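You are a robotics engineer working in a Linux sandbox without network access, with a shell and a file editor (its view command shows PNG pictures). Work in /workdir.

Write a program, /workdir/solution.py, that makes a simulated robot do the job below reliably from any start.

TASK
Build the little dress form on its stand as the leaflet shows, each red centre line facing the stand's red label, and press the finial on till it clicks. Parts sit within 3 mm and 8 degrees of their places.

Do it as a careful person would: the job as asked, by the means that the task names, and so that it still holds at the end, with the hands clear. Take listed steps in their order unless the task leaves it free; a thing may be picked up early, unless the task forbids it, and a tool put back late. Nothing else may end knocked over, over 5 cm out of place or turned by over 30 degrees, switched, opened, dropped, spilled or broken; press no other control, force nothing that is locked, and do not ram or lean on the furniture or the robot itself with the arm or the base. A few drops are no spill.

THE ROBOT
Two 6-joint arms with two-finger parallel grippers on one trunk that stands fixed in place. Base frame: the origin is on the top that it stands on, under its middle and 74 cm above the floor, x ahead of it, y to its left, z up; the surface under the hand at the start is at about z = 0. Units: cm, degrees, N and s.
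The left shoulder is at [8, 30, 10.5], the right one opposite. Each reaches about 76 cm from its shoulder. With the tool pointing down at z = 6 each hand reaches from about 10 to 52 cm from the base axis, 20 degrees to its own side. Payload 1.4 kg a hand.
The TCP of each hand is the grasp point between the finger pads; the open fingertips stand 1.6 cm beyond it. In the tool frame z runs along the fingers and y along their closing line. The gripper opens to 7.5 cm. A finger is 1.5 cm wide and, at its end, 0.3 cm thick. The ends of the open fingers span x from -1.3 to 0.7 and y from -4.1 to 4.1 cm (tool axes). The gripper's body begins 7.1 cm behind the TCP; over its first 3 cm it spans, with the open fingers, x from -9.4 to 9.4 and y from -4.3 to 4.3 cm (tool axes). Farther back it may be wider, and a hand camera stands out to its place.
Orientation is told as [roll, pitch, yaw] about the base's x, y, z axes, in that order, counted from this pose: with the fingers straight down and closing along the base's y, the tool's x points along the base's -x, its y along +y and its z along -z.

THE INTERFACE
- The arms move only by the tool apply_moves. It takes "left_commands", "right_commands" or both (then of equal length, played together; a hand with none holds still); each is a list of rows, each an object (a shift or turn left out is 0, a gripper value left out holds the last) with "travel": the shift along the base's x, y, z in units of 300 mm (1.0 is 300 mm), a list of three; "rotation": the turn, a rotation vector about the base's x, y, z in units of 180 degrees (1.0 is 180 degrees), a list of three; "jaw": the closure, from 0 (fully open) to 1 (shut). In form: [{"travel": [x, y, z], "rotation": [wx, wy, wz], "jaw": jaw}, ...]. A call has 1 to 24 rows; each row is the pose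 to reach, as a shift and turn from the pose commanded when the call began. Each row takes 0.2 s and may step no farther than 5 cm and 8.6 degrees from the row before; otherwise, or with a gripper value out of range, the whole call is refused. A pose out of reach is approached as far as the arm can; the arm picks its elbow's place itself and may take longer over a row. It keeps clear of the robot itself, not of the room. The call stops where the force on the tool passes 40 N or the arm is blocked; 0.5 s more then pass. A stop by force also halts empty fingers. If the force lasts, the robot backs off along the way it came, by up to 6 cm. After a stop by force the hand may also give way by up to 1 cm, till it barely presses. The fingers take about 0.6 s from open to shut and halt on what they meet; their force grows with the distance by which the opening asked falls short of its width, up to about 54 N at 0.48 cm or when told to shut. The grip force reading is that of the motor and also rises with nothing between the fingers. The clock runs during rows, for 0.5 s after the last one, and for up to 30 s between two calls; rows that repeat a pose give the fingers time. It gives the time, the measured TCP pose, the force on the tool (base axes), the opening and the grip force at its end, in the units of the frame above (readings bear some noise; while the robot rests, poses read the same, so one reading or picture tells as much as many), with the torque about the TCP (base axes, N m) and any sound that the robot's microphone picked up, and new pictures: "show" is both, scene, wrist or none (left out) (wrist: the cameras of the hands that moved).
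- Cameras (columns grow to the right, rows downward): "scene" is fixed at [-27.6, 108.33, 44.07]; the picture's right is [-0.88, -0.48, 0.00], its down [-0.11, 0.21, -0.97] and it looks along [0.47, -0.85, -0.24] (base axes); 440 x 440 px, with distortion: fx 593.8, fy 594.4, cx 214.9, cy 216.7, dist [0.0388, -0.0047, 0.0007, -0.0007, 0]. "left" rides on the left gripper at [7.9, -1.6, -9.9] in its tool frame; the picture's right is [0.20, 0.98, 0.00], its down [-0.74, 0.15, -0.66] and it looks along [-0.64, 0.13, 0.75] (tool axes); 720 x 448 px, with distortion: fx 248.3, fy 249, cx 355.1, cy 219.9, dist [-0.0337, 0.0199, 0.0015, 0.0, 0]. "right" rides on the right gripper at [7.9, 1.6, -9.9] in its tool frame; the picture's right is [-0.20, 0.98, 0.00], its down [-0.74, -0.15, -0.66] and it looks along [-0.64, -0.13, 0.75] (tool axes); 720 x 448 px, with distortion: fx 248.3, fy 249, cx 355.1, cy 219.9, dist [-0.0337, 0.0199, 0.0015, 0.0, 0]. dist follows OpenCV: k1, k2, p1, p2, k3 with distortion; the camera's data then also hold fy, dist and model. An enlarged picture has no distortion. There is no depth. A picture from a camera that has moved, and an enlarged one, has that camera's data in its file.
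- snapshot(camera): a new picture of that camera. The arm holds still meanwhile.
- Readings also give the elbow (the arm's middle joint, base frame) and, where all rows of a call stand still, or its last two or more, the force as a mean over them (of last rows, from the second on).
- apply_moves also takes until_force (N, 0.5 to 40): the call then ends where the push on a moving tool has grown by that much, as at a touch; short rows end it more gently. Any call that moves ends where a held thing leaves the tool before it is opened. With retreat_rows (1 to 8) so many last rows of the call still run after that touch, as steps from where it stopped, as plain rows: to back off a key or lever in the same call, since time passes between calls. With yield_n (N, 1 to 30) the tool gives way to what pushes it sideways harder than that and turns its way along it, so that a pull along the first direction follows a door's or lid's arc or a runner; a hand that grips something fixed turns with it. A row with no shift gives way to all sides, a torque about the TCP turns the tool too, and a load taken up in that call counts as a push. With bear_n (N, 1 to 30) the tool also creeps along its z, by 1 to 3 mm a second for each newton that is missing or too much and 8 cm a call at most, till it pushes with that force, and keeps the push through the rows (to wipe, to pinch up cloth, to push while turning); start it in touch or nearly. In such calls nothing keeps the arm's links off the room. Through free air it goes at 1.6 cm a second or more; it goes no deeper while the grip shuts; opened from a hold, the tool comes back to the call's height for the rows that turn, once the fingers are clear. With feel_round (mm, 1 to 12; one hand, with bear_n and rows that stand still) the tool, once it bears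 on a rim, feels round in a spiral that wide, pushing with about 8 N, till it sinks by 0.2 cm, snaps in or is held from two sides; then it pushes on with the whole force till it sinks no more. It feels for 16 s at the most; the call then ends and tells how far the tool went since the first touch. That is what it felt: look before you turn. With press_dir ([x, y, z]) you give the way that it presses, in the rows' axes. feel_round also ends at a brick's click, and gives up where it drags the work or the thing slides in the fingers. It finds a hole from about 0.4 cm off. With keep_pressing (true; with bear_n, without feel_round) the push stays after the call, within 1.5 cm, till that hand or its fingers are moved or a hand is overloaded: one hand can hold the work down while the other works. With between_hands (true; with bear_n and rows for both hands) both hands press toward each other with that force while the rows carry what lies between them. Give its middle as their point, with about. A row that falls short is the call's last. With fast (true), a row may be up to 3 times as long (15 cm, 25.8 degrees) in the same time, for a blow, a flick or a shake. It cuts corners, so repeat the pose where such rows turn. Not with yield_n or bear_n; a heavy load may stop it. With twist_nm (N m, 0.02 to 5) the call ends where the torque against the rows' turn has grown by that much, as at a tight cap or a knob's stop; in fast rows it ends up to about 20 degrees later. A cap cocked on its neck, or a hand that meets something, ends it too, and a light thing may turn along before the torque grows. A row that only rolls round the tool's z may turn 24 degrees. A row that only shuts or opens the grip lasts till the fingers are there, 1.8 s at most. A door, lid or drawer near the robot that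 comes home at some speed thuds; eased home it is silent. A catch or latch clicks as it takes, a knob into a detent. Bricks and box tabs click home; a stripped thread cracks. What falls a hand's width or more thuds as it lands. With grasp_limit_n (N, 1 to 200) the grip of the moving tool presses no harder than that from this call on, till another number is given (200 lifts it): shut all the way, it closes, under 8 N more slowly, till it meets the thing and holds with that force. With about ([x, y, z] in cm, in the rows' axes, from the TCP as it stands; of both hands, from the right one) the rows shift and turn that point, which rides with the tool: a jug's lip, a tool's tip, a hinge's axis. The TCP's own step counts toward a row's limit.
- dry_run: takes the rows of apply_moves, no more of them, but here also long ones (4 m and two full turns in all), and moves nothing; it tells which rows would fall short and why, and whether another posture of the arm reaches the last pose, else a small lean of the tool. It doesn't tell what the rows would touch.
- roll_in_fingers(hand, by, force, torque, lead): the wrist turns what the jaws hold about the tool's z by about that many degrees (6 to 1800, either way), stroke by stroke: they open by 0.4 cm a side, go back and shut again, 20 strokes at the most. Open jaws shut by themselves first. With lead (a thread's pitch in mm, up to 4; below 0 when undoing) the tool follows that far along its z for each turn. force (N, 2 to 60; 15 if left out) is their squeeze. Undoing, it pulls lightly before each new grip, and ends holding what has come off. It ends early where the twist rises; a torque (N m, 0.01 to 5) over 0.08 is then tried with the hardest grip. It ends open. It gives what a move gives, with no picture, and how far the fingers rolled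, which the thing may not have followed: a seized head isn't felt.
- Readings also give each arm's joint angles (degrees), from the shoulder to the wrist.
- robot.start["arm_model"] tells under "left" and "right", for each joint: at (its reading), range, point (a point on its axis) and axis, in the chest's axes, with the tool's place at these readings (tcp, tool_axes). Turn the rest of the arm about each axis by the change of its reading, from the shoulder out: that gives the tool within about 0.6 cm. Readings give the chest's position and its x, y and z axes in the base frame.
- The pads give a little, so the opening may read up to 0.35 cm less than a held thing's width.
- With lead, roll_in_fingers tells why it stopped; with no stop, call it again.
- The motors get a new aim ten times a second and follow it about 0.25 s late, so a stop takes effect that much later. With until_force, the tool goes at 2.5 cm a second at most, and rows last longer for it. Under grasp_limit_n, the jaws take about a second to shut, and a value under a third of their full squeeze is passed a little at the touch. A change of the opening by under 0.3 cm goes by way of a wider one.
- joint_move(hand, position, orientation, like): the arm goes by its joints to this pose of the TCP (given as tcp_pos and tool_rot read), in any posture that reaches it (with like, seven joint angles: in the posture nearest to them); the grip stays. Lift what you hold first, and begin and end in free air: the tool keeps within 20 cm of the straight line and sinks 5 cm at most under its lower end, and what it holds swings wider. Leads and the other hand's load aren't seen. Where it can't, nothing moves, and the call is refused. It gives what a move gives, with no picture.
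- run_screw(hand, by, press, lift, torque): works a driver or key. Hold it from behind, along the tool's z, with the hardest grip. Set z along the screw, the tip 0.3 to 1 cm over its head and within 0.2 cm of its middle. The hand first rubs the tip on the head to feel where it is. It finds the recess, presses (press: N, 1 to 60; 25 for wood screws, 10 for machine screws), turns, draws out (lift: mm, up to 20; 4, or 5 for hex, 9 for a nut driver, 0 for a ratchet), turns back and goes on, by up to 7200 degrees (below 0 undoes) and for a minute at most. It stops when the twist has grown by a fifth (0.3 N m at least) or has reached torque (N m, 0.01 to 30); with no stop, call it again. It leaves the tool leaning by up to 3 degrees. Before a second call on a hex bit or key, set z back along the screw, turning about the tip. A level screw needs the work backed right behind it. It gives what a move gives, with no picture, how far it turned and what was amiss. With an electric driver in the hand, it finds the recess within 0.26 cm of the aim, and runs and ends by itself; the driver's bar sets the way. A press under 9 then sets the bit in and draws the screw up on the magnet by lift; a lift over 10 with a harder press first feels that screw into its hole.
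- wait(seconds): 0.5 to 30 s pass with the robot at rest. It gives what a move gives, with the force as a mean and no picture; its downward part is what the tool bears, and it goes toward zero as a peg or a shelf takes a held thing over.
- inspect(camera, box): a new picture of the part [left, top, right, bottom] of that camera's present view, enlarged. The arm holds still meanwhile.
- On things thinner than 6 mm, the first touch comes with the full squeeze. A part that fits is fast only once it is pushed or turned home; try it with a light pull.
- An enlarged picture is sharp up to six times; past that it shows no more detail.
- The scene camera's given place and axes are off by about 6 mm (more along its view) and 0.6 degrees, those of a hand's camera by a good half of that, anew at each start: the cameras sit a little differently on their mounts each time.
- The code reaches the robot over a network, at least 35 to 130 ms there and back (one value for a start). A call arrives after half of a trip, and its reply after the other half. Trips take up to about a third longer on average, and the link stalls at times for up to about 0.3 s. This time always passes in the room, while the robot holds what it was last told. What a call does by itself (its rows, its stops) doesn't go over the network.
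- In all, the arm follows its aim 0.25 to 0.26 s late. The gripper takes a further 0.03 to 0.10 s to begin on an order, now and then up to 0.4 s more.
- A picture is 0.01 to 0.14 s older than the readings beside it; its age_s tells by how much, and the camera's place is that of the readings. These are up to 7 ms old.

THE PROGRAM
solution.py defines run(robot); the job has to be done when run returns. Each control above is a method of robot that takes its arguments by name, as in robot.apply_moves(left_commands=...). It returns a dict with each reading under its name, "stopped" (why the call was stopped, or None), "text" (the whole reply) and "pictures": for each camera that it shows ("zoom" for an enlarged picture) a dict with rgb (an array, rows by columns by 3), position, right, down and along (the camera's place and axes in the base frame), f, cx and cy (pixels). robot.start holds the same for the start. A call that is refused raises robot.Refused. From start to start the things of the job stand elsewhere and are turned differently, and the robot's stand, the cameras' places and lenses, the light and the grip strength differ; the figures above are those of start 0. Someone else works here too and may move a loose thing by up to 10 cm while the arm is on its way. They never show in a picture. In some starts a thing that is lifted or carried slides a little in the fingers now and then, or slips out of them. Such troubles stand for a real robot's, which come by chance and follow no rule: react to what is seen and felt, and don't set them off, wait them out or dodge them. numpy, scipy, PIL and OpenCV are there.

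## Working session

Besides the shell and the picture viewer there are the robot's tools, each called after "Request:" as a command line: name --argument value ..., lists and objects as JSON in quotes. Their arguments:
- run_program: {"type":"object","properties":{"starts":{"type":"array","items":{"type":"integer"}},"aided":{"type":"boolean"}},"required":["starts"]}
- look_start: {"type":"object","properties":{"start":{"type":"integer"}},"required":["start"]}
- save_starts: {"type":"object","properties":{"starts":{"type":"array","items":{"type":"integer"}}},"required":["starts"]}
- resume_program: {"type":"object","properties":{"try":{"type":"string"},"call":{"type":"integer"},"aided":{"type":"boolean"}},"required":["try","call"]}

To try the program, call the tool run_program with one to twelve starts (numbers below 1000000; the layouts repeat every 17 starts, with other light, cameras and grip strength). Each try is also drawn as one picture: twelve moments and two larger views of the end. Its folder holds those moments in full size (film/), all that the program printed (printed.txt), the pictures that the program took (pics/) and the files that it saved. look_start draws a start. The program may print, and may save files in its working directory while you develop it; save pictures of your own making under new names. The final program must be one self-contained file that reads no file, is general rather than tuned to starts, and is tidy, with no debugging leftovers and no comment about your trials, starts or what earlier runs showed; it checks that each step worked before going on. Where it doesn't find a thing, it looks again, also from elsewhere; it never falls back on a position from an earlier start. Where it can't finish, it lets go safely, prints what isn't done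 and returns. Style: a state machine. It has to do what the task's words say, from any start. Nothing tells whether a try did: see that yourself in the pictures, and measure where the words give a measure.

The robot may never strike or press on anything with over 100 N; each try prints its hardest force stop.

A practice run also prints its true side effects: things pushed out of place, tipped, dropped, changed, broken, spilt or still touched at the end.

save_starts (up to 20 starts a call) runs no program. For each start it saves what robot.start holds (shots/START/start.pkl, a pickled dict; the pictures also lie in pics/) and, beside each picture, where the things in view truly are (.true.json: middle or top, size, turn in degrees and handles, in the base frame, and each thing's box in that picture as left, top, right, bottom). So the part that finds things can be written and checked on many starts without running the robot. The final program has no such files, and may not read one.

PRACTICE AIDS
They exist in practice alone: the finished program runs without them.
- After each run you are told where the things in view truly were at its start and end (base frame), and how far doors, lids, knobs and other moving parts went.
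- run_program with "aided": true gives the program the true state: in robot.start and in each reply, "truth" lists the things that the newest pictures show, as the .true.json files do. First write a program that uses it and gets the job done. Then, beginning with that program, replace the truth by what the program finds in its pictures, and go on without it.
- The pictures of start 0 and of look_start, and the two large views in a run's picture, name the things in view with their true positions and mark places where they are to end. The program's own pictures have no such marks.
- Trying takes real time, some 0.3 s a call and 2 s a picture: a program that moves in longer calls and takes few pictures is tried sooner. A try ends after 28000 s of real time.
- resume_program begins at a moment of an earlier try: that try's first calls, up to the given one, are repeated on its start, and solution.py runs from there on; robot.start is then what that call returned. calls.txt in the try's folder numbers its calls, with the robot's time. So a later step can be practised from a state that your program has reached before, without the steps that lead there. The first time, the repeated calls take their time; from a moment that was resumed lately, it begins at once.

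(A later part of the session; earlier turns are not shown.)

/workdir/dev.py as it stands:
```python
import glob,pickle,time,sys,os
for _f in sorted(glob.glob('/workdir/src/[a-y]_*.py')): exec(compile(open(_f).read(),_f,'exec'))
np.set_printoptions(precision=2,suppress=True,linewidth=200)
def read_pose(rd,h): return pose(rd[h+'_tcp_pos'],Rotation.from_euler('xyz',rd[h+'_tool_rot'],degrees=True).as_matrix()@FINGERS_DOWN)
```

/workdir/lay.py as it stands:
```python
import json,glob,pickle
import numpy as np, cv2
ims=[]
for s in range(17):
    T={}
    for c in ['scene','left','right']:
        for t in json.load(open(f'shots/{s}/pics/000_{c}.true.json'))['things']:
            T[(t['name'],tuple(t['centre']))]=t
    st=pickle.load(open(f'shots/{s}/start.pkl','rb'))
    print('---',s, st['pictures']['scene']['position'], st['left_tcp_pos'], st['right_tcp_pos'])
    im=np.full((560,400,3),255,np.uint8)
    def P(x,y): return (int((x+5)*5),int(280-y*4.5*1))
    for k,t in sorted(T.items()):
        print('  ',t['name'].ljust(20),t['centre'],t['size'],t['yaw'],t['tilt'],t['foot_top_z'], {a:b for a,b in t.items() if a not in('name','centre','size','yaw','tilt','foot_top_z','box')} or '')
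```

```bash
cd /workdir && cat xlib.py e4.py
```

```text
import pickle,time
np.set_printoptions(precision=2,suppress=True,linewidth=200)
NAMES=dict(hip='hip',waist='waist',bust='bust',neck='neck s',arm='arm',plate='plate',finial='finial',pole='pole',stand='small form',cage='cage')
def kind_of(t):
    for k,n in NAMES.items():
        if n in t['name']: return k
def truth_pose(kind,t):
    off=dict(arm=[.33,0,0],hip=[0,-.13,0],bust=[0,.22,0]).get(kind,[0,0,0])
    return pose(np.r_[t['centre'][:2],max(t['foot_top_z'][0],.6) if t['foot_top_z'][0]>.3 else 0]+rz(t['yaw'])@off,rz(t['yaw']))
LOG=[]
def keep(tag,things,shots,others=()):
    LOG.append(dict(tag=tag,things=[(t.kind,t.pose,t.doubt) for t in things],others=[(t.kind,t.pose) for t in others],
      shots=[dict(pic=dict(rgb=cv2.imencode('.png',s.lens.rgb)[1],f=s.lens.f[0],fy=s.lens.f[1],cx=s.lens.centre[0],cy=s.lens.centre[1],dist=s.lens.distortion),T=s.pose,doubt=s.doubt,grey=s.grey,screens=[(x.pose,x.shape.key) for x in s.screens]) for s in shots]))
_gs=gripper_shape
def gripper_shape(*a):
    s=_gs(*a); s.key=a; return s
CALLS=[]
def dump(): pickle.dump(LOG,open('log.pkl','wb')); pickle.dump(CALLS,open('calls.pkl','wb'))
def PARK(h): return pose([22,SIDE[h]*47,24],aim(SIDE[h]*20,30))
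def aided_start(robot):
    rig=Rig(robot); T=robot.start['truth']; room=rig.room
    room.board=pose([t['centre'][:2]+[0] for t in T if 'board' in t['name']][0])
    for t in T:
        k=kind_of(t)
        if k: room.things.append(Thing(k,SHAPES[k],truth_pose(k,t),spread([.01,.01,2],[.15,.15,.01])))
        if k=='pole': room.things.append(Thing('holder',SHAPES['holder'],truth_pose(k,t),spread([.01,.01,2],[.15,.15,.01])))
    y=room.board[1,3]
    for h,a in rig.arms.items():
        print(h,a.find_fingers(robot.start['pictures'][h]),difference(a.model.eye,a.model.mount)[3:])
        a.grey=-.15; a.snapshot(); a.slide(lifted(a.tool@pose(R=ry(-20)),5),3); a.travel(PARK(h))
    for h,a in rig.arms.items():
        sg=SIDE[h]
        for p,hd,t in (([32,y+sg*14,17],-sg*20,16),([27,y+sg*10,24],-sg*60,32),([36,y+sg*12,16],-sg*110,16),([28,y+sg*8,18],sg*10,25)):
            G=pose(p,aim(hd,t))
            if a.can_reach(G): a.travel(G); a.snapshot()
        print(h,len(a.model.sightings),a.model.errors)
        a.travel(PARK(h))
    return rig
def tr(rig,kind): return [(t['centre'],t['yaw'],t['tilt'],t['foot_top_z']) for t in rig.readings['truth'] if kind_of(t)==kind]
def show(T): return '%s yaw %.1f lean %.1f'%(T[:3,3],yaw_of(T),lean_of(T))
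def pick(rig,P,part,leg):
    a=leg.arm; rise=P.rise(part)
    a.open_to(opening_for(leg.width)); assert a.travel(lifted(part.pose@leg.grip,rise)); rig.pause()
    s=a.snapshot(); z=a.zoom(carry(part.pose,part.shape.skin))
    part.doubt=spread([.05,.05,3] if part.kind!='pole' else [1,1,3],[.3,.3,.02]); keep('pre',[part],[s,z],[t for t in rig.room.things if t is not part])
    fit([part],[z],rig.room.things); print(' pre',part.kind,show(part.pose),support(part,[z],rig.room.things),tr(rig,part.kind))
    if support(part,[z],rig.room.things)[0]<.35:
        part.pose=min((truth_pose(part.kind,t) for t in rig.readings['truth'] if kind_of(t)==part.kind),key=lambda T:apart(T,part.pose)[0]); print(' MOVED',show(part.pose)); return False
    G=a.tool@inverse(z.pose@inverse(a.model.eye))@part.pose@leg.grip
    a.slide(lifted(G,1.2)); a.settle(lifted(G,1.2),.1); a.slide(G,.6); a.settle(G,.06)
    print(' at',difference(a.tool,G)[3:],rig.readings[a.hand+'_force'])
    a.open_to(0); print(' gap',a.gap,leg.width,rig.readings[a.hand+'_grasp_force'],rig.readings[a.hand+'_force'])
    rig.room.things.remove(part); a.load=part.moved(inverse(leg.grip)); a.slide(lifted(a.tool,rise),1.0)
    print(' lifted gap',a.gap,rig.readings[a.hand+'_force']); return True

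import io,os
class Counter:
    def __init__(self,robot,n=0): self.r=robot; self.n=n; self.start=robot.start; self.Refused=robot.Refused; self.last={}
    def __getattr__(self,name):
        f=getattr(self.r,name)
        def g(**k):
            self.n+=1; rep=f(**k); self.last=rep; CALLS.append((self.n,name,k,{x:v for x,v in rep.items() if x not in ('pictures','text','arm_model')}))
            extra=[x for x in rep if x not in KNOWN and not any(w in x for w in ('mean force','joints allow','taken','cx and cy'))]
            if extra: print('   [%d] extra'%self.n,{x:rep[x] for x in extra})
            if rep.get('stopped'): print('   [%d] stopped:'%self.n,rep['stopped'])
            return rep
        return g
KNOWN={'stopped','text','clock','chest position','chest axes','pictures','arm_model','truth'}|{h+'_'+k for h in HANDS for k in ('tcp_pos','tool_rot','force','wrist_torque','finger_gap','grasp_force','joint angles','elbow')}
def save_state(name,obj,robot):
    G={id(v):k for k,v in globals().items() if isinstance(v,type) and getattr(v,'__module__',None)==Thing.__module__}
    G.update({id(ROUND):'ROUND',id(SQUARE):'SQUARE'})
    S={id(v):k for k,v in SHAPES.items()}; J={id(v):k for k,v in enumerate(STEPS)}
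    class Pk(pickle.Pickler):
        def persistent_id(self,o):
            if o is robot: return ('robot',)
            if id(o) in G: return ('g',G[id(o)])
            if id(o) in S: return ('s',S[id(o)])
            if id(o) in J: return ('j',J[id(o)])
            if isinstance(o,Shape) and hasattr(o,'key'): return ('k',o.key)
            if isinstance(o,Lens): o.blurred={}
    with open('state_%s_%d.pkl'%(name,robot.n),'wb') as f: Pk(f).dump((robot.n,obj))
    print('== state',name,'call',robot.n,'clock',robot.last.get('clock'),'real %.0f'%(time.time()-T0),'cpu %.0f'%time.process_time())
T0=time.time()
def load_state(path,robot):
    class Un(pickle.Unpickler):
        def persistent_load(self,p): return robot if p[0]=='robot' else globals()[p[1]] if p[0]=='g' else SHAPES[p[1]] if p[0]=='s' else STEPS[p[1]] if p[0]=='j' else gripper_shape(*p[1])
    n,obj=Un(open(path,'rb')).load()
    if robot is not None: robot.n=n
    return obj
RESUME='/workdir/runs/012_start3/state_s2_171.pkl'
def run(robot):
    try: body(Counter(robot))
    finally: dump()
LAST=[]
def F(rig,a): return np.array(rig.readings[a.hand+'_force'])
def look(rig,a,o,joint,base,tag,reaches=(.5,.2,.1)):
    rig.pause(); held=a.carried(); room=rig.room
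    hp=carry(held.pose,held.shape.skin[::5]); bp=carry(base.pose,base.shape.skin[::5]); mouth=carry(held.pose,joint.mouth)
    pts=np.r_[hp,bp[np.linalg.norm(bp-mouth,axis=1)<7+joint.hover/2]]
    Z=[a.zoom(pts),o.zoom(pts)]; LAST[:]=Z
    held.doubt=spread(1.5,.15); b=base.moved(base.pose,spread([.3,.3,1],[.08,.08,.03]))
    for z in Z: z.doubt=z.doubt+spread(.1,.05)
    keep(tag,[held,b],Z,[t for t in room.things if t is not base])
    others=[t for t in room.things if t is not base]
    fit([held,b],Z,others,reaches); d=difference(b.pose,base.pose); base.pose=b.pose
    true=Z[0].pose@inverse(a.model.eye); new=inverse(true)@held.pose; dl=difference(new,a.load.pose); a.load.pose=new
    seat=joint.nearest_seat(base,held.pose); e=difference(held.pose,seat); 
    print('  look',tag,'miss',carry(held.pose,joint.mouth)-carry(seat,joint.mouth),'ang',np.degrees(e[:3]),'| load',np.degrees(dl[:3]),dl[3:],'base',np.degrees(d[:3]),d[3:],'sup %.2f/%d %.2f/%d'%(*support(held,Z,others+[b]),*support(b,Z,others+[held])),'F',F(rig,a))
    bias=a.tool@inverse(true)
    return held,lambda h: bias@lifted(seat,h)@inverse(a.load.pose)
def body(robot):
    if RESUME: rig,built,k0=load_state(RESUME,robot); rig.note(robot.start)
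    else:
        rig=aided_start(robot); built={'stand':[t for t in rig.room.things if t.kind=='stand'][0]}; k0=0
    P=Planner(rig); room=rig.room
    if k0==0:
        part=[t for t in room.things if t.kind=='arm'][1]; seat=built['stand'].pose@pose([-6.37,0,16.7],rz(180))
        leg=P.next_leg(part,STEPS[6],[seat],-99); a=leg.arm; pick(rig,P,part,leg); G=leg.goal@inverse(a.load.pose)
        assert a.travel(lifted(G,P.rise(part))); a.slide(lifted(G,-.1),.5,until_force=15)
        part.pose=a.carried().pose; part.pose=pose([*part.pose[:2,3],.6],rz(yaw_of(part.pose)))
        a.open_to(opening_for(leg.width)); a.load=None; a.slide(lifted(a.tool,P.rise(part))); room.things.append(part)
    for k in range(k0,len(STEPS)):
        save_state('s%d'%k,(rig,built,k),robot)
        joint=STEPS[k]; base=built[joint.base]
        part=[t for t in room.things if t.kind==joint.kind and t not in built.values()][0]
        detour=4
        while True:
            t0=time.process_time(); leg=P.next_leg(part,joint,joint.seats(base),detour); detour=99; a=leg.arm; o=rig.arms[OTHER[a.hand]]
            print(joint.kind,a.hand,'grip',show(leg.grip),'final',leg.final,show(leg.goal),'%.1f s'%(time.process_time()-t0))
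            if apart(o.tool,PARK(o.hand))[0]>3: o.travel(PARK(o.hand))
            if not pick(rig,P,part,leg): continue
            if leg.final: break
            G=leg.goal@inverse(a.load.pose)
            assert a.travel(lifted(G,P.rise(part))); a.slide(lifted(G,-.1),.5,until_force=15)
            part.pose=a.carried().pose; part.pose=pose([*part.pose[:2,3],.6],rz(yaw_of(part.pose)))
            a.open_to(opening_for(leg.width)); a.load=None; a.slide(lifted(a.tool,P.rise(part))); room.things.append(part)
        G=leg.goal@inverse(a.load.pose); H=lifted(G,joint.hover)
        assert a.travel(H)
        held=a.carried(); room.things.append(held)
        hp=carry(lifted(leg.goal,joint.entry+.5),held.shape.skin[::7]); bp=carry(base.pose,base.shape.skin[::7]); mouth=carry(lifted(leg.goal,joint.entry),joint.mouth)
        pts=np.r_[hp,bp]; pts=pts[np.linalg.norm(pts-mouth,axis=1)<5]
        t0=time.process_time()
        VV=P.viewpoints(o,pts,carry(H,a.model.eye[:3,3]),a,[H,G,lifted(G,joint.hover+2)],15,[held,*built.values()])
        V=next(V for V in VV if o.travel(V,1))
        print(' view',show(V),carry(V,o.model.eye[:3,3])-mouth,'own',carry(H,a.model.eye[:3,3])-mouth,'%.1f s'%(time.process_time()-t0))
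        room.things.remove(held)
        rig.pause(); o.snapshot(); a.snapshot()
        held,goal=look(rig,a,o,joint,base,'hover',(.8,.4,.2,.1))
        assert support(held,LAST,[])[0]>.3
        def rel(): return difference(a.tool,goal(0))[3:]
        a.slide(goal(joint.entry+.8),.6)
        for i in range(10):
            for j in range(4):
                a.slide(goal(joint.entry+.35),.3); print('   settle',rel())
                if np.hypot(*rel()[:2])<.05: break
            if i==0:
                held,goal=look(rig,a,o,joint,base,'near')
                if joint.offset(base,held.pose)[0]>.06: a.slide(goal(joint.entry+.25),.3); print('   settle',rel())
            for j in range(3):
                st=a.slide(goal(joint.entry-.3),.1,until_force=12); print('   peck',st,rel(),'F',F(rig,a))
                if rel()[2]<joint.entry-.2 or F(rig,a)[2]>3: break
            held,goal=look(rig,a,o,joint,base,'in'); miss,hh,ang=joint.offset(base,held.pose)
            if hh<joint.entry-.15: break
            print('  blocked'); a.slide(goal(joint.entry+.6),.3)
        else: raise Trouble('stuck')
        for h in (joint.entry/3,0.05):
            st=a.slide(goal(h),.15,until_force=12); print('  down to %.2f'%h,st,rel(),'F',F(rig,a))
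        for h in (-.15,)+((-.3,-.5,-.8,-1.1) if joint.kind=='finial' else ()):
            st=a.slide(goal(h),.15,until_force=20); print('  down to %.2f'%h,st,rel(),'F',F(rig,a))
        held,goal=look(rig,a,o,joint,base,'seated')
        a.open_to(opening_for(leg.width)); a.load=None; part.pose=joint.facing_front(base,held.pose); room.things.append(part); built[joint.kind+('2' if k==6 else '')]=part
        a.slide(lifted(a.tool,joint.hover),.8); rig.pause()
        pts=np.r_[carry(part.pose,part.shape.skin[::5]),mouth[None]-[0,0,3]]; Z=[a.zoom(pts),o.zoom(pts)]
        part.doubt=spread(2,.2); b=base.moved(base.pose,spread([.3,.3,1],[.08,.08,.03])); others=[t for t in room.things if t is not base]; keep('after',[part,b],Z,[t for t in others if t is not part]); fit([part,b],Z,others); base.pose=b.pose
        print(' after',np.round(joint.offset(base,part.pose),2),show(part.pose),support(part,Z,room.things),tr(rig,joint.kind),tr(rig,'stand'),tr(rig,'pole'))
        assert support(part,Z,room.things)[0]>.3
        o.travel(PARK(o.hand))
    a.travel(PARK(a.hand))
```

```bash
cd /workdir && ls runs runs/014_start3 && tail -60 runs/014_start3/printed.txt && cat fake.py t16.py && python3 lay.py | head -80
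```

```text
runs:
002_start1
003_start11
004_start11
005_start11
006_start11
007_start3
008_start10
009_start3
010_start3
011_start3
012_start3
013_start3
014_start3

runs/014_start3:
calls.pkl
calls.txt
film
film.png
log.pkl
pics
printed.txt
solution.py
state_s2_171.pkl
state_s3_245.pkl
state_s4_290.pkl
state_s5_336.pkl
   peck None [ 0.06 -0.01  0.98] F [-0.7  0.2 -0.3]
  look in miss [-0.04 -0.05  0.96] ang [ 0.12  0.04 -0.19] | load [0.03 0.03 0.03] [ 0. -0. -0.] base [-0.03  0.07 -0.1 ] [ 0.03  0.02 -0.01] sup 0.82/1116 0.74/477 F [-0.7 -0.7 -0.5]
  down to 0.39 None [-0.03  0.05  0.36] F [-0.2 -0.7  0.1]
  down to 0.05 None [-0.02  0.01 -0.02] F [ 0.4 -1.  -0.1]
  down to -0.15 None [-0.04 -0.08 -0.02] F [ 0.6  0.4 -0.4]
  look seated miss [0.02 0.02 0.02] ang [-0.29 -0.21 -0.17] | load [-0.02  0.03 -0.02] [ 0.  0. -0.] base [0.23 0.05 0.29] [ 0.01 -0.03 -0.01] sup 0.83/1124 0.78/483 F [ 0.  -0.7 -0.6]
 after [ 0.03 -0.02  0.33] [31.62  8.01 18.32] yaw -90.8 lean 0.2 (np.float64(0.8175107694762678), 1084) [([31.2, 8.0, 22.6], -91.0, 0, [18.4, 26.8])] [([31.6, 8.0, 2.6], -90.0, 0, [0.6, 4.6])] []
== state s5 call 336 clock 446.6 real 269 cpu 7
arm right grip [-1.4   0.    4.88] yaw 0.0 lean 170.0 final False [ 26.6 -22.    0.6] yaw -60.0 lean 0.0 0.4 s
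 pre arm [ 27.31 -29.59  -0.01] yaw 23.8 lean 0.0 (np.float64(0.7285755395588398), 249) [([27.0, -29.8, 3.6], 24.0, 0, [0.0, 7.2]), ([22.1, 27.7, 4.2], 60.0, 0, [0.6, 7.8])]
 at [0.03 0.03 0.04] [0.3, -0.4, -0.2]
 gap 2.48 2.676965740483946 49.8 [0.1, 0.7, 0.4]
 lifted gap 2.48 [-0.3, -0.1, -0.4]
arm right grip [ 0.83 -0.39  4.85] yaw 155.0 lean 145.0 final True [31.54  1.64 17.67] yaw -90.8 lean 0.2 0.3 s
 pre arm [ 26.65 -21.84   0.61] yaw -58.8 lean 0.0 (np.float64(0.9677621560111723), 172) [([26.5, -21.6, 4.2], -60.0, 0, [0.6, 7.8]), ([22.1, 27.7, 4.2], 60.0, 0, [0.6, 7.8])]
 at [0.03 0.   0.01] [-1.2, -0.1, 0.4]
 gap 2.43 2.446592245662635 50.3 [0.0, 0.3, 0.7]
 lifted gap 2.43 [-0.6, -0.3, -2.0]
 view [22.22 11.71 28.63] yaw -45.0 lean 130.0 [-19.8   16.36   5.22] own [ -7.37 -12.94   5.33] 0.5 s
  look hover miss [-0.18 -0.43  3.04] ang [-0.31  0.76  0.8 ] | load [-0.29  0.5  -0.08] [-0.03 -0.01  0.  ] base [-0.14  0.04 -0.19] [ 0.03 -0.03 -0.  ] sup 0.82/280 0.79/986 F [ 0.1 -0.6 -0.5]
   settle [0.18 0.19 2.15]
   settle [0.04 0.09 2.05]
   settle [0.08 0.01 1.99]
   settle [0.1  0.15 1.97]
  look near miss [0.13 0.06 2.14] ang [-0.22 -0.28 -0.57] | load [-0.15 -0.17 -0.05] [ 0.    0.01 -0.01] base [ 0.97 -0.35  0.5 ] [ 0.    0.09 -0.  ] sup 0.77/286 0.84/877 F [-0.7 -1.4  4.5]
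   settle [0.22 0.21 2.12]
   peck None [0.46 0.29 2.06] F [ 0.4 -2.1 10.3]
  look in miss [0.12 0.01 2.19] ang [ 1.89 -2.42 -1.06] | load [-0.01 -0.14 -0.05] [ 0.01  0.   -0.  ] base [0.51 0.55 1.03] [0.16 0.26 0.02] sup 0.77/282 0.84/928 F [-0.2 -2.3 10.1]
  blocked
   settle [ 0.12 -0.01  1.98]
   settle [ 0.07 -0.11  1.86]
   settle [-0.73 -1.25 -2.07]
   settle [-0.96 -0.9  -0.35]
   peck None [0.64 0.67 1.75] F [ 2.1 -0.4  4.2]
  look in miss [0.63 0.53 1.74] ang [ 2.05 -1.96 -1.59] | load [-0.3   0.11 -0.31] [ 0. -0. -0.] base [-0.23 -0.08  1.97] [-0.06  0.2   0.02] sup 0.79/257 0.09/936 F [ 0.5 -1.   2.7]
  blocked
   settle [-0.18  0.04  1.43]
   settle [-0.17 -0.15  1.34]
   [400] extra {'heard': 'thud'}
   settle [-0.06 -0.05  1.31]
   settle [0.08 0.06 1.38]
   peck None [0.   0.12 0.58] F [ 0.6 -0.2  1.1]
  look in miss [0.29 0.3  0.6 ] ang [-0.95  0.82  3.14] | load [0.29 0.39 0.11] [-0.01 -0.01  0.02] base [ 0.51 -0.29 -3.  ] [-0.06  0.02  0.01] sup 0.78/193 0.16/859 F [0.3 0.2 0.5]
  down to 0.39 None [-0.06  0.08  0.4 ] F [1.1 0.1 0.1]
  down to 0.05 None [-0.08  0.02  0.19] F [2.2 2.6 1.8]
  down to -0.15 None [ 0.08 -0.05 -0.16] F [0.3 1.7 0.3]
  look seated miss [ 0.2  -0.07 -0.17] ang [-0.55 -0.12  1.45] | load [ 0.34 -0.25  0.35] [-0.01 -0.    0.01] base [ 0.53 -0.08 -1.98] [-0.04  0.07  0.02] sup 0.73/193 0.16/878 F [1.2 0.3 0.8]
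 after [ 0.46 -0.45  4.76] [31.97  2.01 17.12] yaw -90.8 lean 3.4 (np.float64(0.06380344217527087), 286) [([32.3, -3.4, 2.0], 17.0, 91, [0.2, 3.8]), ([22.1, 27.7, 4.2], 60.0, 0, [0.6, 7.8])] [([31.6, 8.1, 2.6], -90.0, 0, [0.6, 4.6])] [([31.6, 8.1, 6.8], 180.0, 0, [2.0, 11.6])]
Traceback (most recent call last):
  File "solution.py", line 1532, in run
    try: body(Counter(robot))
         ~~~~^^^^^^^^^^^^^^^^
  File "solution.py", line 1616, in body
    assert support(part,Z,room.things)[0]>.3
           ^^^^^^^^^^^^^^^^^^^^^^^^^^^^^^^^^
AssertionError
from dev import *
import json
class Fake:
    """kinematic stand-in for planning tests"""
    def __init__(self,n):
        st=pickle.load(open('/workdir/shots/%d/start.pkl'%n,'rb')); self.start=st; self.rd={k:v for k,v in st.items()}
        T={}
        for c in ['scene','left','right']:
            for t in json.load(open(f'/workdir/shots/{n}/pics/000_{c}.true.json'))['things']: T[(t['name'],tuple(t['centre']))]=t
        self.truth=list(T.values()); self.clock=0; self.n=0
    def apply_moves(self,**k):
        self.n+=1
        for h in HANDS:
            rows=k.get(h+'_commands')
            if not rows: continue
            T0=read_pose(self.rd,h); prev=np.zeros(6); assert len(rows)<=24
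            for r in rows:
                d=np.r_[np.array(r.get('rotation',[0,0,0]))*np.pi,np.array(r.get('travel',[0,0,0]))*30]
                dd=apart(nudged(T0,d),nudged(T0,prev)); assert dd[0]<=5 and dd[1]<=8.6,dd; prev=d
                q=joints_for(h,nudged(T0,d),9)
                if joint_room(q)<0: print('   !! joint limit',q)
                if 'jaw' in r: self.rd[h+'_finger_gap']=7.5*(1-r['jaw'])
            T=nudged(T0,prev); self.rd[h+'_tcp_pos']=T[:3,3].tolist(); self.rd[h+'_tool_rot']=Rotation.from_matrix(T[:3,:3]@FINGERS_DOWN).as_euler('xyz',degrees=True).tolist()
            self.clock+=.2*len(rows)+.5
        return dict(self.rd,stopped=None)
from fake import *
exec(open('xlib.py').read())
def dbg(a,T):
    q0,q1=a.motors,joints_for(a.hand,T); return q0,q1,np.array([room.clearance(a.hand,q,a.gap,a.load) for q in (q0,cruising(a.hand,q0,a.gap,a.load),cruising(a.hand,q1,a.gap,a.load),q1)])
for n in map(int,sys.argv[1:]):
    robot=Fake(n); rig=Rig(robot); room=rig.room; T=robot.truth; t00=time.process_time()
    room.board=pose([t['centre'][:2]+[0] for t in T if 'board' in t['name']][0])
    for t in T:
        k=kind_of(t)
        if k: room.things.append(Thing(k,SHAPES[k],truth_pose(k,t)))
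        if k=='pole': room.things.append(Thing('holder',SHAPES['holder'],truth_pose(k,t)))
    for h,a in rig.arms.items():
        a.anchor=(Lens(robot.start['pictures'][h]),); a.slide(lifted(a.tool@pose(R=ry(-20)),5),3); assert a.travel(PARK(h))
    P=Planner(rig); built={'stand':[t for t in room.things if t.kind=='stand'][0]}; print('--- start',n,room.board[1,3])
    ideal={'stand':built['stand'].pose}; todo=[]; free=list(room.things)
    for k,joint in enumerate(STEPS):
        seat=ideal[joint.base]@joint.seat; ideal[joint.kind]=seat
        c=sorted([t for t in free if t.kind==joint.kind],key=lambda t:np.linalg.norm(t.pose[:2,3]-seat[:2,3]-[0,(seat[1,3]-ideal['stand'][1,3])*9]))
        if c: free.remove(c[0])
        todo.append((k,joint,c[:1],None))
    todo=[(k,j,c,ideal[j.base]@j.seat) for k,j,c,_ in todo if k>=4 and c and np.linalg.norm(c[0].pose[:2,3]-ideal['stand'][:2,3])<14.5]+todo
    for k,joint,c,early in todo:
        base=built.get(joint.base)
        if not c: c=[Thing(joint.kind,SHAPES[joint.kind],pose([*P.free_spots(Thing('',SHAPES[joint.kind],None))[0],.6]))]; room.things+=c; print('   (invented)')
        part=c[0]; msg=joint.kind.ljust(7); t0=time.process_time(); ok=False
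        for legs in range(4):
            leg=P.next_leg(part,joint,joint.seats(base) if early is None else [early@pose(R=rz(t)) for t in joint.turns],-99 if early is not None else 4 if legs==0 else 99)
            if leg is None: msg+=' NO LEG %s'%part.pose[:3,3]; break
            a=leg.arm; o=rig.arms[OTHER[a.hand]]; msg+=' %s tilt %d'%(a.hand[0],180-lean_of(leg.grip)+.5)
            if not o.travel(PARK(o.hand)): msg+=' NOPARK'
            a.open_to(opening_for(leg.width)); G=part.pose@leg.grip
            if not a.travel(lifted(G,P.rise(part))): msg+=' NO WAY TO PICK %s %s %s'%dbg(a,lifted(G,P.rise(part))); break
            a.slide(G); a.open_to(leg.width); room.things.remove(part); a.load=part.moved(inverse(leg.grip)); a.slide(lifted(G,P.rise(part)))
            G=leg.goal@leg.grip; H=lifted(G,joint.hover if leg.final else P.rise(part))
            if not a.travel(H): msg+=' NO WAY TO PLACE %s %s %s'%dbg(a,H); room.things.append(part); a.load=None; break
            if leg.final:
                held=a.carried(); room.things.append(held)
                hp=carry(lifted(leg.goal,joint.entry+.5),held.shape.skin[::7]); bp=carry(base.pose,base.shape.skin[::7]); mouth=carry(lifted(leg.goal,joint.entry),joint.mouth)
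                pts=np.r_[hp,bp]; pts=pts[np.linalg.norm(pts-mouth,axis=1)<5]; own=carry(H,a.model.eye[:3,3])
                VV=P.viewpoints(o,pts,own,a,[H,G,lifted(G,joint.hover+2)],15,[held,*built.values()])
                i=next((i for i,V in enumerate(VV) if o.travel(V,1)),None); room.things.remove(held)
                if i is None: msg+=' NO VIEW %d'%len(VV)
                else:
                    r=carry(VV[i],o.model.eye[:3,3])-mouth; w=own-mouth; msg+=' view#%d d %.0f el %.0f cross %.0f ownel %.0f'%(i,np.linalg.norm(r),np.degrees(np.arcsin(unit(r)[2])),np.degrees(np.arccos(unit(r[:2])@unit(w[:2]))),np.degrees(np.arcsin(unit(w)[2])))
            a.slide(G); a.open_to(opening_for(leg.width)); a.load=None; part.pose=leg.goal; room.things.append(part); a.slide(H)
            if leg.final: ok=True; part.pose=joint.facing_front(base,part.pose); break
            msg+=' ->(%.0f,%.0f)'%tuple(part.pose[:2,3])
            if early is not None: break
        if early is not None: print('   early',msg,'%.1f s'%(time.process_time()-t0)); continue
        if not ok: part.pose=joint.seats(base)[0]
        built[joint.kind+('2' if k==6 else '')]=part
        print('  ',msg,'%.1f s'%(time.process_time()-t0))
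    print('  clock %.0f calls %d cpu %.0f'%(robot.clock,robot.n,time.process_time()-t00))
--- 0 [-27.6  108.33  44.07] [39.8, 29.63, 12.43] [39.61, -29.64, 12.46]
   blue project board   [35.6, -2.0, 1.4] [68.0, 38.0, 2.8] -90.0 0 [0.0, 2.8] 
   bust section         [34.6, 23.6, 4.8] [10.2, 5.8, 8.4] -16.0 0 [0.6, 9.0] 
   dress form leaflet   [65.4, -2.0, 13.3] [42.0, 19.3, 26.5] -90.0 0 [0.0, 26.5] 
   form arm             [33.8, 37.1, 3.6] [3.0, 2.7, 7.2] 0.0 0 [0.0, 7.2] 
   form arm             [52.2, -21.3, 4.2] [3.0, 2.7, 7.2] -79.0 0 [0.6, 7.8] 
   hip section          [46.6, -8.8, 4.0] [9.0, 5.7, 6.8] -180.0 0 [0.6, 7.4] 
   neck plate           [19.7, -15.8, 1.0] [3.0, 3.0, 0.8] 92.0 0 [0.6, 1.4] 
   neck section         [37.6, -31.8, 2.5] [3.3, 2.8, 3.9] -88.0 0 [0.6, 4.5] 
   skirt cage           [30.0, 9.1, 2.1] [8.8, 5.6, 3.1] -16.0 0 [0.5, 3.6] 
   small form stand     [31.6, -2.0, 2.6] [11.6, 9.3, 4.0] -90.0 0 [0.6, 4.6] 
   square form pole     [45.6, 11.0, 5.4] [1.8, 1.8, 9.6] -90.0 0 [0.6, 10.2] 
   waist section        [8.8, -10.3, 2.2] [7.3, 4.8, 4.4] -83.0 0 [0.0, 4.4] 
   wooden finial        [49.0, -34.2, 2.1] [2.3, 2.3, 3.0] -135.0 0 [0.6, 3.6] 
--- 1 [-45.53 106.4   45.49] [39.93, 29.6, 11.41] [39.61, -29.7, 12.13]
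   blue project board   [35.6, 18.0, 1.4] [68.0, 38.0, 2.8] -90.0 0 [0.0, 2.8] 
   bust section         [45.3, 19.0, 4.8] [10.2, 5.8, 8.4] -166.0 0 [0.6, 9.0] 
   dress form leaflet   [65.6, 16.4, 13.3] [42.0, 19.3, 26.5] -90.0 0 [0.0, 26.5] 
   form arm             [19.3, 50.0, 4.2] [3.0, 2.7, 7.2] 136.0 0 [0.6, 7.8] 
   form arm             [24.2, -20.8, 3.6] [3.0, 2.7, 7.2] 100.0 0 [0.0, 7.2] 
   hip section          [42.3, -16.5, 4.0] [9.0, 5.7, 6.8] -103.0 8 [-0.1, 8.0] 
   neck plate           [17.2, -5.4, 1.0] [3.0, 3.0, 0.8] 39.0 0 [0.6, 1.4] 
   neck section         [32.2, 31.7, 2.5] [3.3, 2.8, 3.9] 29.0 0 [0.6, 4.5] 
   skirt cage           [19.0, 35.7, 2.1] [8.8, 5.6, 3.1] -25.0 0 [0.5, 3.6] 
   small form stand     [31.6, 18.0, 2.6] [11.6, 9.3, 4.0] -90.0 0 [0.6, 4.6] 
   square form pole     [45.6, 31.0, 5.4] [1.8, 1.8, 9.6] -90.0 0 [0.6, 10.2] 
   waist section        [38.1, 43.4, 2.8] [7.3, 4.8, 4.4] -58.0 0 [0.6, 5.0] 
   wooden finial        [28.7, -12.4, 2.1] [2.3, 2.3, 3.0] -167.0 0 [0.6, 3.6] 
--- 2 [  7.61 -80.1   34.01] [25.0, 48.74, 11.15] [39.85, -29.62, 11.82]
   blue project board   [35.6, 8.0, 1.4] [68.0, 38.0, 2.8] -90.0 0 [0.0, 2.8] 
   bust section         [19.9, 35.7, 4.8] [10.2, 5.8, 8.4] 70.0 0 [0.6, 9.0] 
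   form arm             [47.2, 2.0, 4.2] [3.0, 2.7, 7.2] -167.0 0 [0.6, 7.8] 
   form arm             [52.0, 30.0, 4.2] [3.0, 2.7, 7.2] -52.0 0 [0.6, 7.8] 
   hip section          [47.1, -24.3, 4.0] [9.0, 5.7, 6.8] 159.0 0 [0.6, 7.4] 
   neck plate           [32.3, -24.0, 1.0] [3.0, 3.0, 0.8] -48.0 0 [0.6, 1.4] 
   neck section         [24.1, -18.8, 2.5] [3.3, 2.8, 3.9] -120.0 0 [0.6, 4.5] 
   skirt cage           [48.2, 13.8, 2.1] [8.8, 5.6, 3.1] -98.0 0 [0.5, 3.6] 
   small form stand     [31.6, 8.0, 2.6] [11.6, 9.3, 4.0] -90.0 0 [0.6, 4.6] 
   square form pole     [45.6, 21.0, 5.4] [1.8, 1.8, 9.6] -90.0 0 [0.6, 10.2] 
   waist section        [44.9, 39.6, 2.8] [7.3, 4.8, 4.4] -89.0 0 [0.6, 5.0] 
   wooden finial        [40.7, 9.8, 2.1] [2.3, 2.3, 3.0] -11.0 0 [0.6, 3.6] 
--- 3 [ -62.87 -118.3    76.06] [39.87, 29.62, 11.11] [39.86, -29.62, 11.91]
   blue project board   [35.6, 8.0, 1.4] [68.0, 38.0, 2.8] -90.0 0 [0.0, 2.8] 
   bust section         [40.6, 35.7, 4.8] [10.2, 5.8, 8.4] -89.0 0 [0.6, 9.0] 
   dress form leaflet   [65.4, 8.0, 13.3] [42.0, 19.3, 26.5] -90.0 0 [0.0, 26.5] 
   form arm             [27.0, -29.8, 3.6] [3.0, 2.7, 7.2] 24.0 0 [0.0, 7.2] 
   form arm             [35.4, 17.4, 4.2] [3.0, 2.7, 7.2] -65.0 0 [0.6, 7.8] 
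   hip section          [49.1, -18.9, 4.0] [9.0, 5.7, 6.8] 121.0 0 [0.6, 7.4] 
   neck plate           [41.1, -2.2, 1.0] [3.0, 3.0, 0.8] -103.0 0 [0.6, 1.4] 
   neck section         [48.8, 11.7, 2.5] [3.3, 2.8, 3.9] 19.0 0 [0.6, 4.5] 
   skirt cage           [18.7, 39.1, 2.1] [8.8, 5.6, 3.1] 54.0 0 [0.5, 3.6] 
   small form stand     [31.6, 8.0, 2.6] [11.6, 9.3, 4.0] -90.0 0 [0.6, 4.6] 
   square form pole     [45.6, 21.0, 5.4] [1.8, 1.8, 9.6] -90.0 0 [0.6, 10.2] 
   waist section        [32.0, 26.5, 2.8] [7.3, 4.8, 4.4] -129.0 0 [0.6, 5.0] 
   wooden finial        [39.0, -8.3, 2.1] [2.3, 2.3, 3.0] 45.0 0 [0.6, 3.6] 
--- 4 [ -0.32  28.5  133.13] [39.88, 29.62, 10.88] [39.92, -29.6, 11.66]
   blue project board   [35.6, 8.0, 1.4] [68.0, 38.0, 2.8] -90.0 0 [0.0, 2.8] 
   bust section         [49.7, 34.2, 4.8] [10.2, 5.8, 8.4] 84.0 0 [0.6, 9.0] 
   dress form leaflet   [65.4, 8.0, 13.3] [42.0, 19.3, 26.5] -90.0 0 [0.0, 26.5] 
   form arm             [30.6, 46.2, 3.6] [3.0, 2.7, 7.2] -136.0 0 [0.0, 7.2] 
   form arm             [51.1, 1.6, 4.2] [3.0, 2.7, 7.2] -147.0 0 [0.6, 7.8] 
   hip section          [35.8, -23.4, 4.0] [9.0, 5.7, 6.8] 70.0 0 [0.6, 7.4] 
   neck plate           [21.4, -15.7, 1.0] [3.0, 3.0, 0.8] -117.0 0 [0.6, 1.4] 
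   neck section         [11.5, -12.3, 1.9] [3.3, 2.8, 3.9] -9.0 0 [0.0, 3.9] 
   skirt cage           [20.9, 2.4, 2.1] [8.8, 5.6, 3.1] 91.0 0 [0.5, 3.6] 
   small form stand     [31.6, 8.0, 2.6] [11.6, 9.3, 4.0] -90.0 0 [0.6, 4.6] 
   square form pole     [45.6, 21.0, 5.4] [1.8, 1.8, 9.6] -90.0 0 [0.6, 10.2] 
   waist section        [15.9, 15.1, 2.7] [7.3, 4.8, 4.4] 109.0 12 [-0.2, 5.6] 
   wooden finial        [47.5, -5.4, 2.1] [2.3, 2.3, 3.0] 36.0 0 [0.6, 3.6] 
--- 5 [  3.75   4.36 103.79] [39.71, 29.65, 11.23] [39.84, -29.61, 11.89]
   blue project board   [35.6, -12.0, 1.4] [68.0, 38.0, 2.8] -90.0 0 [0.0, 2.8] 
   bust section         [46.6, -7.7, 4.8] [10.2, 5.8, 8.4] -139.0 0 [0.6, 9.0] 
   dress form leaflet   [65.8, -11.4, 13.3] [42.0, 19.3, 26.5] -89.0 0 [0.0, 26.5] 
   form arm             [11.6, -17.2, 1.4] [3.0, 2.7, 7.2] 87.0 91 [-0.4, 3.2] 
   form arm             [27.6, 24.8, 3.6] [3.0, 2.7, 7.2] 32.0 0 [0.0, 7.2] 
   hip section          [23.4, -27.8, 4.0] [9.0, 5.7, 6.8] -59.0 0 [0.6, 7.4] 
   neck plate           [23.6, -0.7, 1.0] [3.0, 3.0, 0.8] -32.0 0 [0.6, 1.4] 
   neck section         [31.2, -0.7, 2.5] [3.3, 2.8, 3.9] -102.0 0 [0.6, 4.5] 
   skirt cage           [42.3, 20.9, 2.1] [8.8, 5.6, 3.1] 90.0 0 [0.5, 3.6] 
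   small form stand     [31.6, -12.0, 2.6] [11.6, 9.3, 4.0] -90.0 0 [0.6, 4.6] Traceback (most recent call last):
  File "/workdir/lay.py", line 10, in <module>
    print('---',s, st['pictures']['scene']['position'], st['left_tcp_pos'], st['right_tcp_pos'])
    ~~~~~^^^^^^^^^^^^^^^^^^^^^^^^^^^^^^^^^^^^^^^^^^^^^^^^^^^^^^^^^^^^^^^^^^^^^^^^^^^^^^^^^^^^^^^
BrokenPipeError: [Errno 32] Broken pipe
```

View /workdir/start0/pics/000_scene.png

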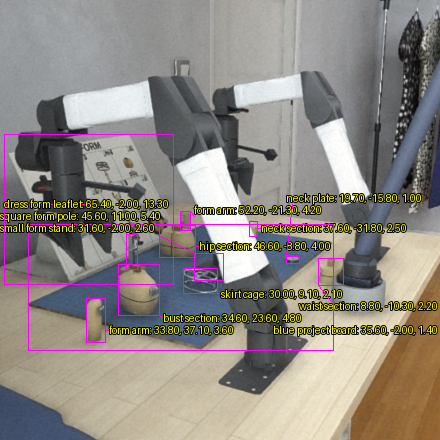

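```bash
cd /workdir && cat dev.py mont.py viz.py t19.py | head -120; python3 - <<'E'
import cv2,numpy as np
ims=[cv2.imread(f'shots/{n}/pics/000_{h}.png') for n,h in ((0,'left'),(3,'right'),(4,'left'),(5,'left'),(10,'right'),(10,'left'))]
cv2.imwrite('v/a.png',np.vstack([np.hstack(ims[i:i+2]) for i in (0,2,4)]))
E
```

```text
import glob,pickle,time,sys,os
for _f in sorted(glob.glob('/workdir/src/[a-y]_*.py')): exec(compile(open(_f).read(),_f,'exec'))
np.set_printoptions(precision=2,suppress=True,linewidth=200)
def read_pose(rd,h): return pose(rd[h+'_tcp_pos'],Rotation.from_euler('xyz',rd[h+'_tool_rot'],degrees=True).as_matrix()@FINGERS_DOWN)
import cv2,sys,numpy as np,glob
def mont(files,out,cols=3,w=640,flip=True):
    ims=[]
    for f in files:
        m=cv2.imread(f) if isinstance(f,str) else f
        if flip: m=m[::-1,::-1]
        h=int(w*0.625)
        s=min(w/m.shape[1],h/m.shape[0])
        m=cv2.resize(m,None,fx=s,fy=s,interpolation=cv2.INTER_AREA if s<1 else cv2.INTER_CUBIC)
        c=np.zeros((h,w,3),np.uint8); c[:m.shape[0],:m.shape[1]]=m[:h,:w]
        if isinstance(f,str): cv2.putText(c,f.split('/')[-1][:-4],(5,15),0,0.5,(0,255,255),1)
        ims.append(c)
    while len(ims)%cols: ims.append(np.zeros_like(ims[0]))
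    cv2.imwrite(out,np.vstack([np.hstack(ims[i:i+cols]) for i in range(0,len(ims),cols)]))
if __name__=='__main__':
    mont(sys.argv[4:],sys.argv[1],int(sys.argv[2]),int(sys.argv[3]))
from dev import *
from mont import mont
def draw(shot,things,others=(),zoom=1,col=None,sup=True):
    im=np.ascontiguousarray(shot.lens.rgb[...,::-1])
    if zoom!=1: im=cv2.resize(im,None,fx=zoom,fy=zoom,interpolation=cv2.INTER_CUBIC)
    for tr in trace_all(things,[shot],others,0.1):
        for u,s in zip(shot.project(tr.P),tr.support()):
            u=(u+.5)*zoom-.5
            cv2.circle(im,(int(u[0]*16),int(u[1]*16)),16,col or ((0,255,0) if s>.4 else (255,0,255)),-1,cv2.LINE_AA,4)
    return im
def fit_dims(make,p,groups,fixed=(),sched=(.4,.3,.2,.15,.1,.1,.08,.06),reg=1.,cams=True):
    """groups: dicts T, doubt, shots, arg; make(p,*arg)"""
    from scipy.spatial import cKDTree
    keys=[k for k in p if k not in fixed]; p0=dict(p); p=dict(p); n=len(keys)
    for g in groups:
        g.setdefault('T0',g['T'])
        for s in g['shots']: s.T0=getattr(s,'T0',s.pose)
    for reach in sched:
        cache={}; items=[]; m=n; pri=[np.eye(n)*reg*100]; back=[np.array([p0[k]-p[k] for k in keys])]
        for g in groups:
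            gs=m; m+=6; pri.append(np.linalg.inv(g['doubt'])); back.append(difference(g['T0'],g['T']))
            g['slot']=gs
            for shot in g['shots']:
                arg=getattr(shot,'arg',())
                if arg not in cache: cache[arg]=(make(p,*arg),[make({**p,k:p[k]+.004},*arg) for k in keys])
                S,Sd=cache[arg]; th=Thing('',S,g['T']); eye=carry(inverse(g['T']),shot.eye)
                shot.slot=m; m+=6; pri.append(np.linalg.inv(shot.doubt)); back.append(difference(shot.T0,shot.pose))
                js=[];O=[]
                for ei,edge in enumerate(S.edges):
                    P,N,rim=edge.outline(eye)
                    if not len(P): continue
                    k=~S.hides(P,eye)&shot.sees(carry(g['T'],P),g.get('others',())); P,N,rim=P[k],N[k],rim[k]
                    if not len(P): continue
                    cols=[]
                    for S2 in Sd:
                        P2,N2,_=S2.edges[ei].outline(eye)
                        if not len(P2): cols.append(np.zeros(len(P))); continue
                        _,idx=cKDTree(np.c_[P2,N2*.3]).query(np.c_[P,N*.3]); cols.append(np.clip(((P2[idx]-P)*(N+N2[idx])/2).sum(1)/.004,-3,3))
                    js.append(np.array(cols).T.reshape(len(P),n)); O.append((carry(g['T'],P),N@g['T'][:3,:3].T,np.full(len(P),edge.paint),rim))
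                if not O: continue
                tr=Trace(shot,th,[np.concatenate(a) for a in zip(*O)],reach)
                items.append((tr,np.c_[np.concatenate(js),tr.slopes(th),-tr.slopes(shot)],np.r_[np.arange(n),gs+np.arange(6),shot.slot+np.arange(6)]))
        from scipy.linalg import block_diag
        Pm=block_diag(*pri); b=Pm@np.concatenate(back); d=np.zeros(m)
        for width in reach*np.array([1.2,1,.8,.65,.5,.4,.3,.3]):
            H=Pm.copy(); r=b.copy()
            for tr,J,ix in items:
                goal,w=tr.pull(J@d[ix],width); H[np.ix_(ix,ix)]+=(J.T*w)@J; r[ix]+=(J.T*w)@goal
            d=np.linalg.solve(H,r)
        for k,v in zip(keys,d): p[k]+=v
        for g in groups:
            g['T']=nudged(g['T'],d[g['slot']:g['slot']+6])
            for s in g['shots']: s.pose=nudged(s.pose,d[s.slot:s.slot+6])
    res=[];ww=[]
    for t,J,ix in items:
        goal,w=t.pull(J@d[ix],.08); res.append(goal-J@d[ix]); ww.append(w)
    res,ww=np.concatenate(res),np.concatenate(ww); print('rms %.4f'%np.sqrt((res**2*ww).sum()/ww.sum()),end=' ')
    print('support %.2f'%np.concatenate([t.support() for t,_,_ in items]).mean(),len(items),' '.join('%s=%.3f'%kv for kv in p.items()))
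    return p
def load(run):
    L=pickle.load(open(glob.glob('/workdir/runs/%s*/log.pkl'%run)[0],'rb'))
    return L
def unpack(l):
    S=[]
    for s in l['shots']:
        pic=dict(s['pic']); pic['rgb']=cv2.imdecode(pic['rgb'],1)
        S.append(Shot(Lens(pic),s['T'],s['doubt'],[Thing('g',gripper_shape(*k),T) for T,k in s['screens']],s['grey']))
    return [Thing(k,SHAPES[k],T,d) for k,T,d in l['things']],S,[Thing(k,SHAPES[k],T) for k,T in l['others']]
from viz import *
L=load(sys.argv[1]); print([(i,l['tag'],l['things'][0][0]) for i,l in enumerate(L)][-25:])
ims=[]
for i in map(int,sys.argv[2:]):
    T,S,O=unpack(L[i]); fit(T,S,O)
    for s in S: ims.append(draw(s,T,O) if os.environ.get('D') else np.ascontiguousarray(s.lens.rgb[...,::-1]))
if ims: mont(ims,'v/a.png',2,720)
```

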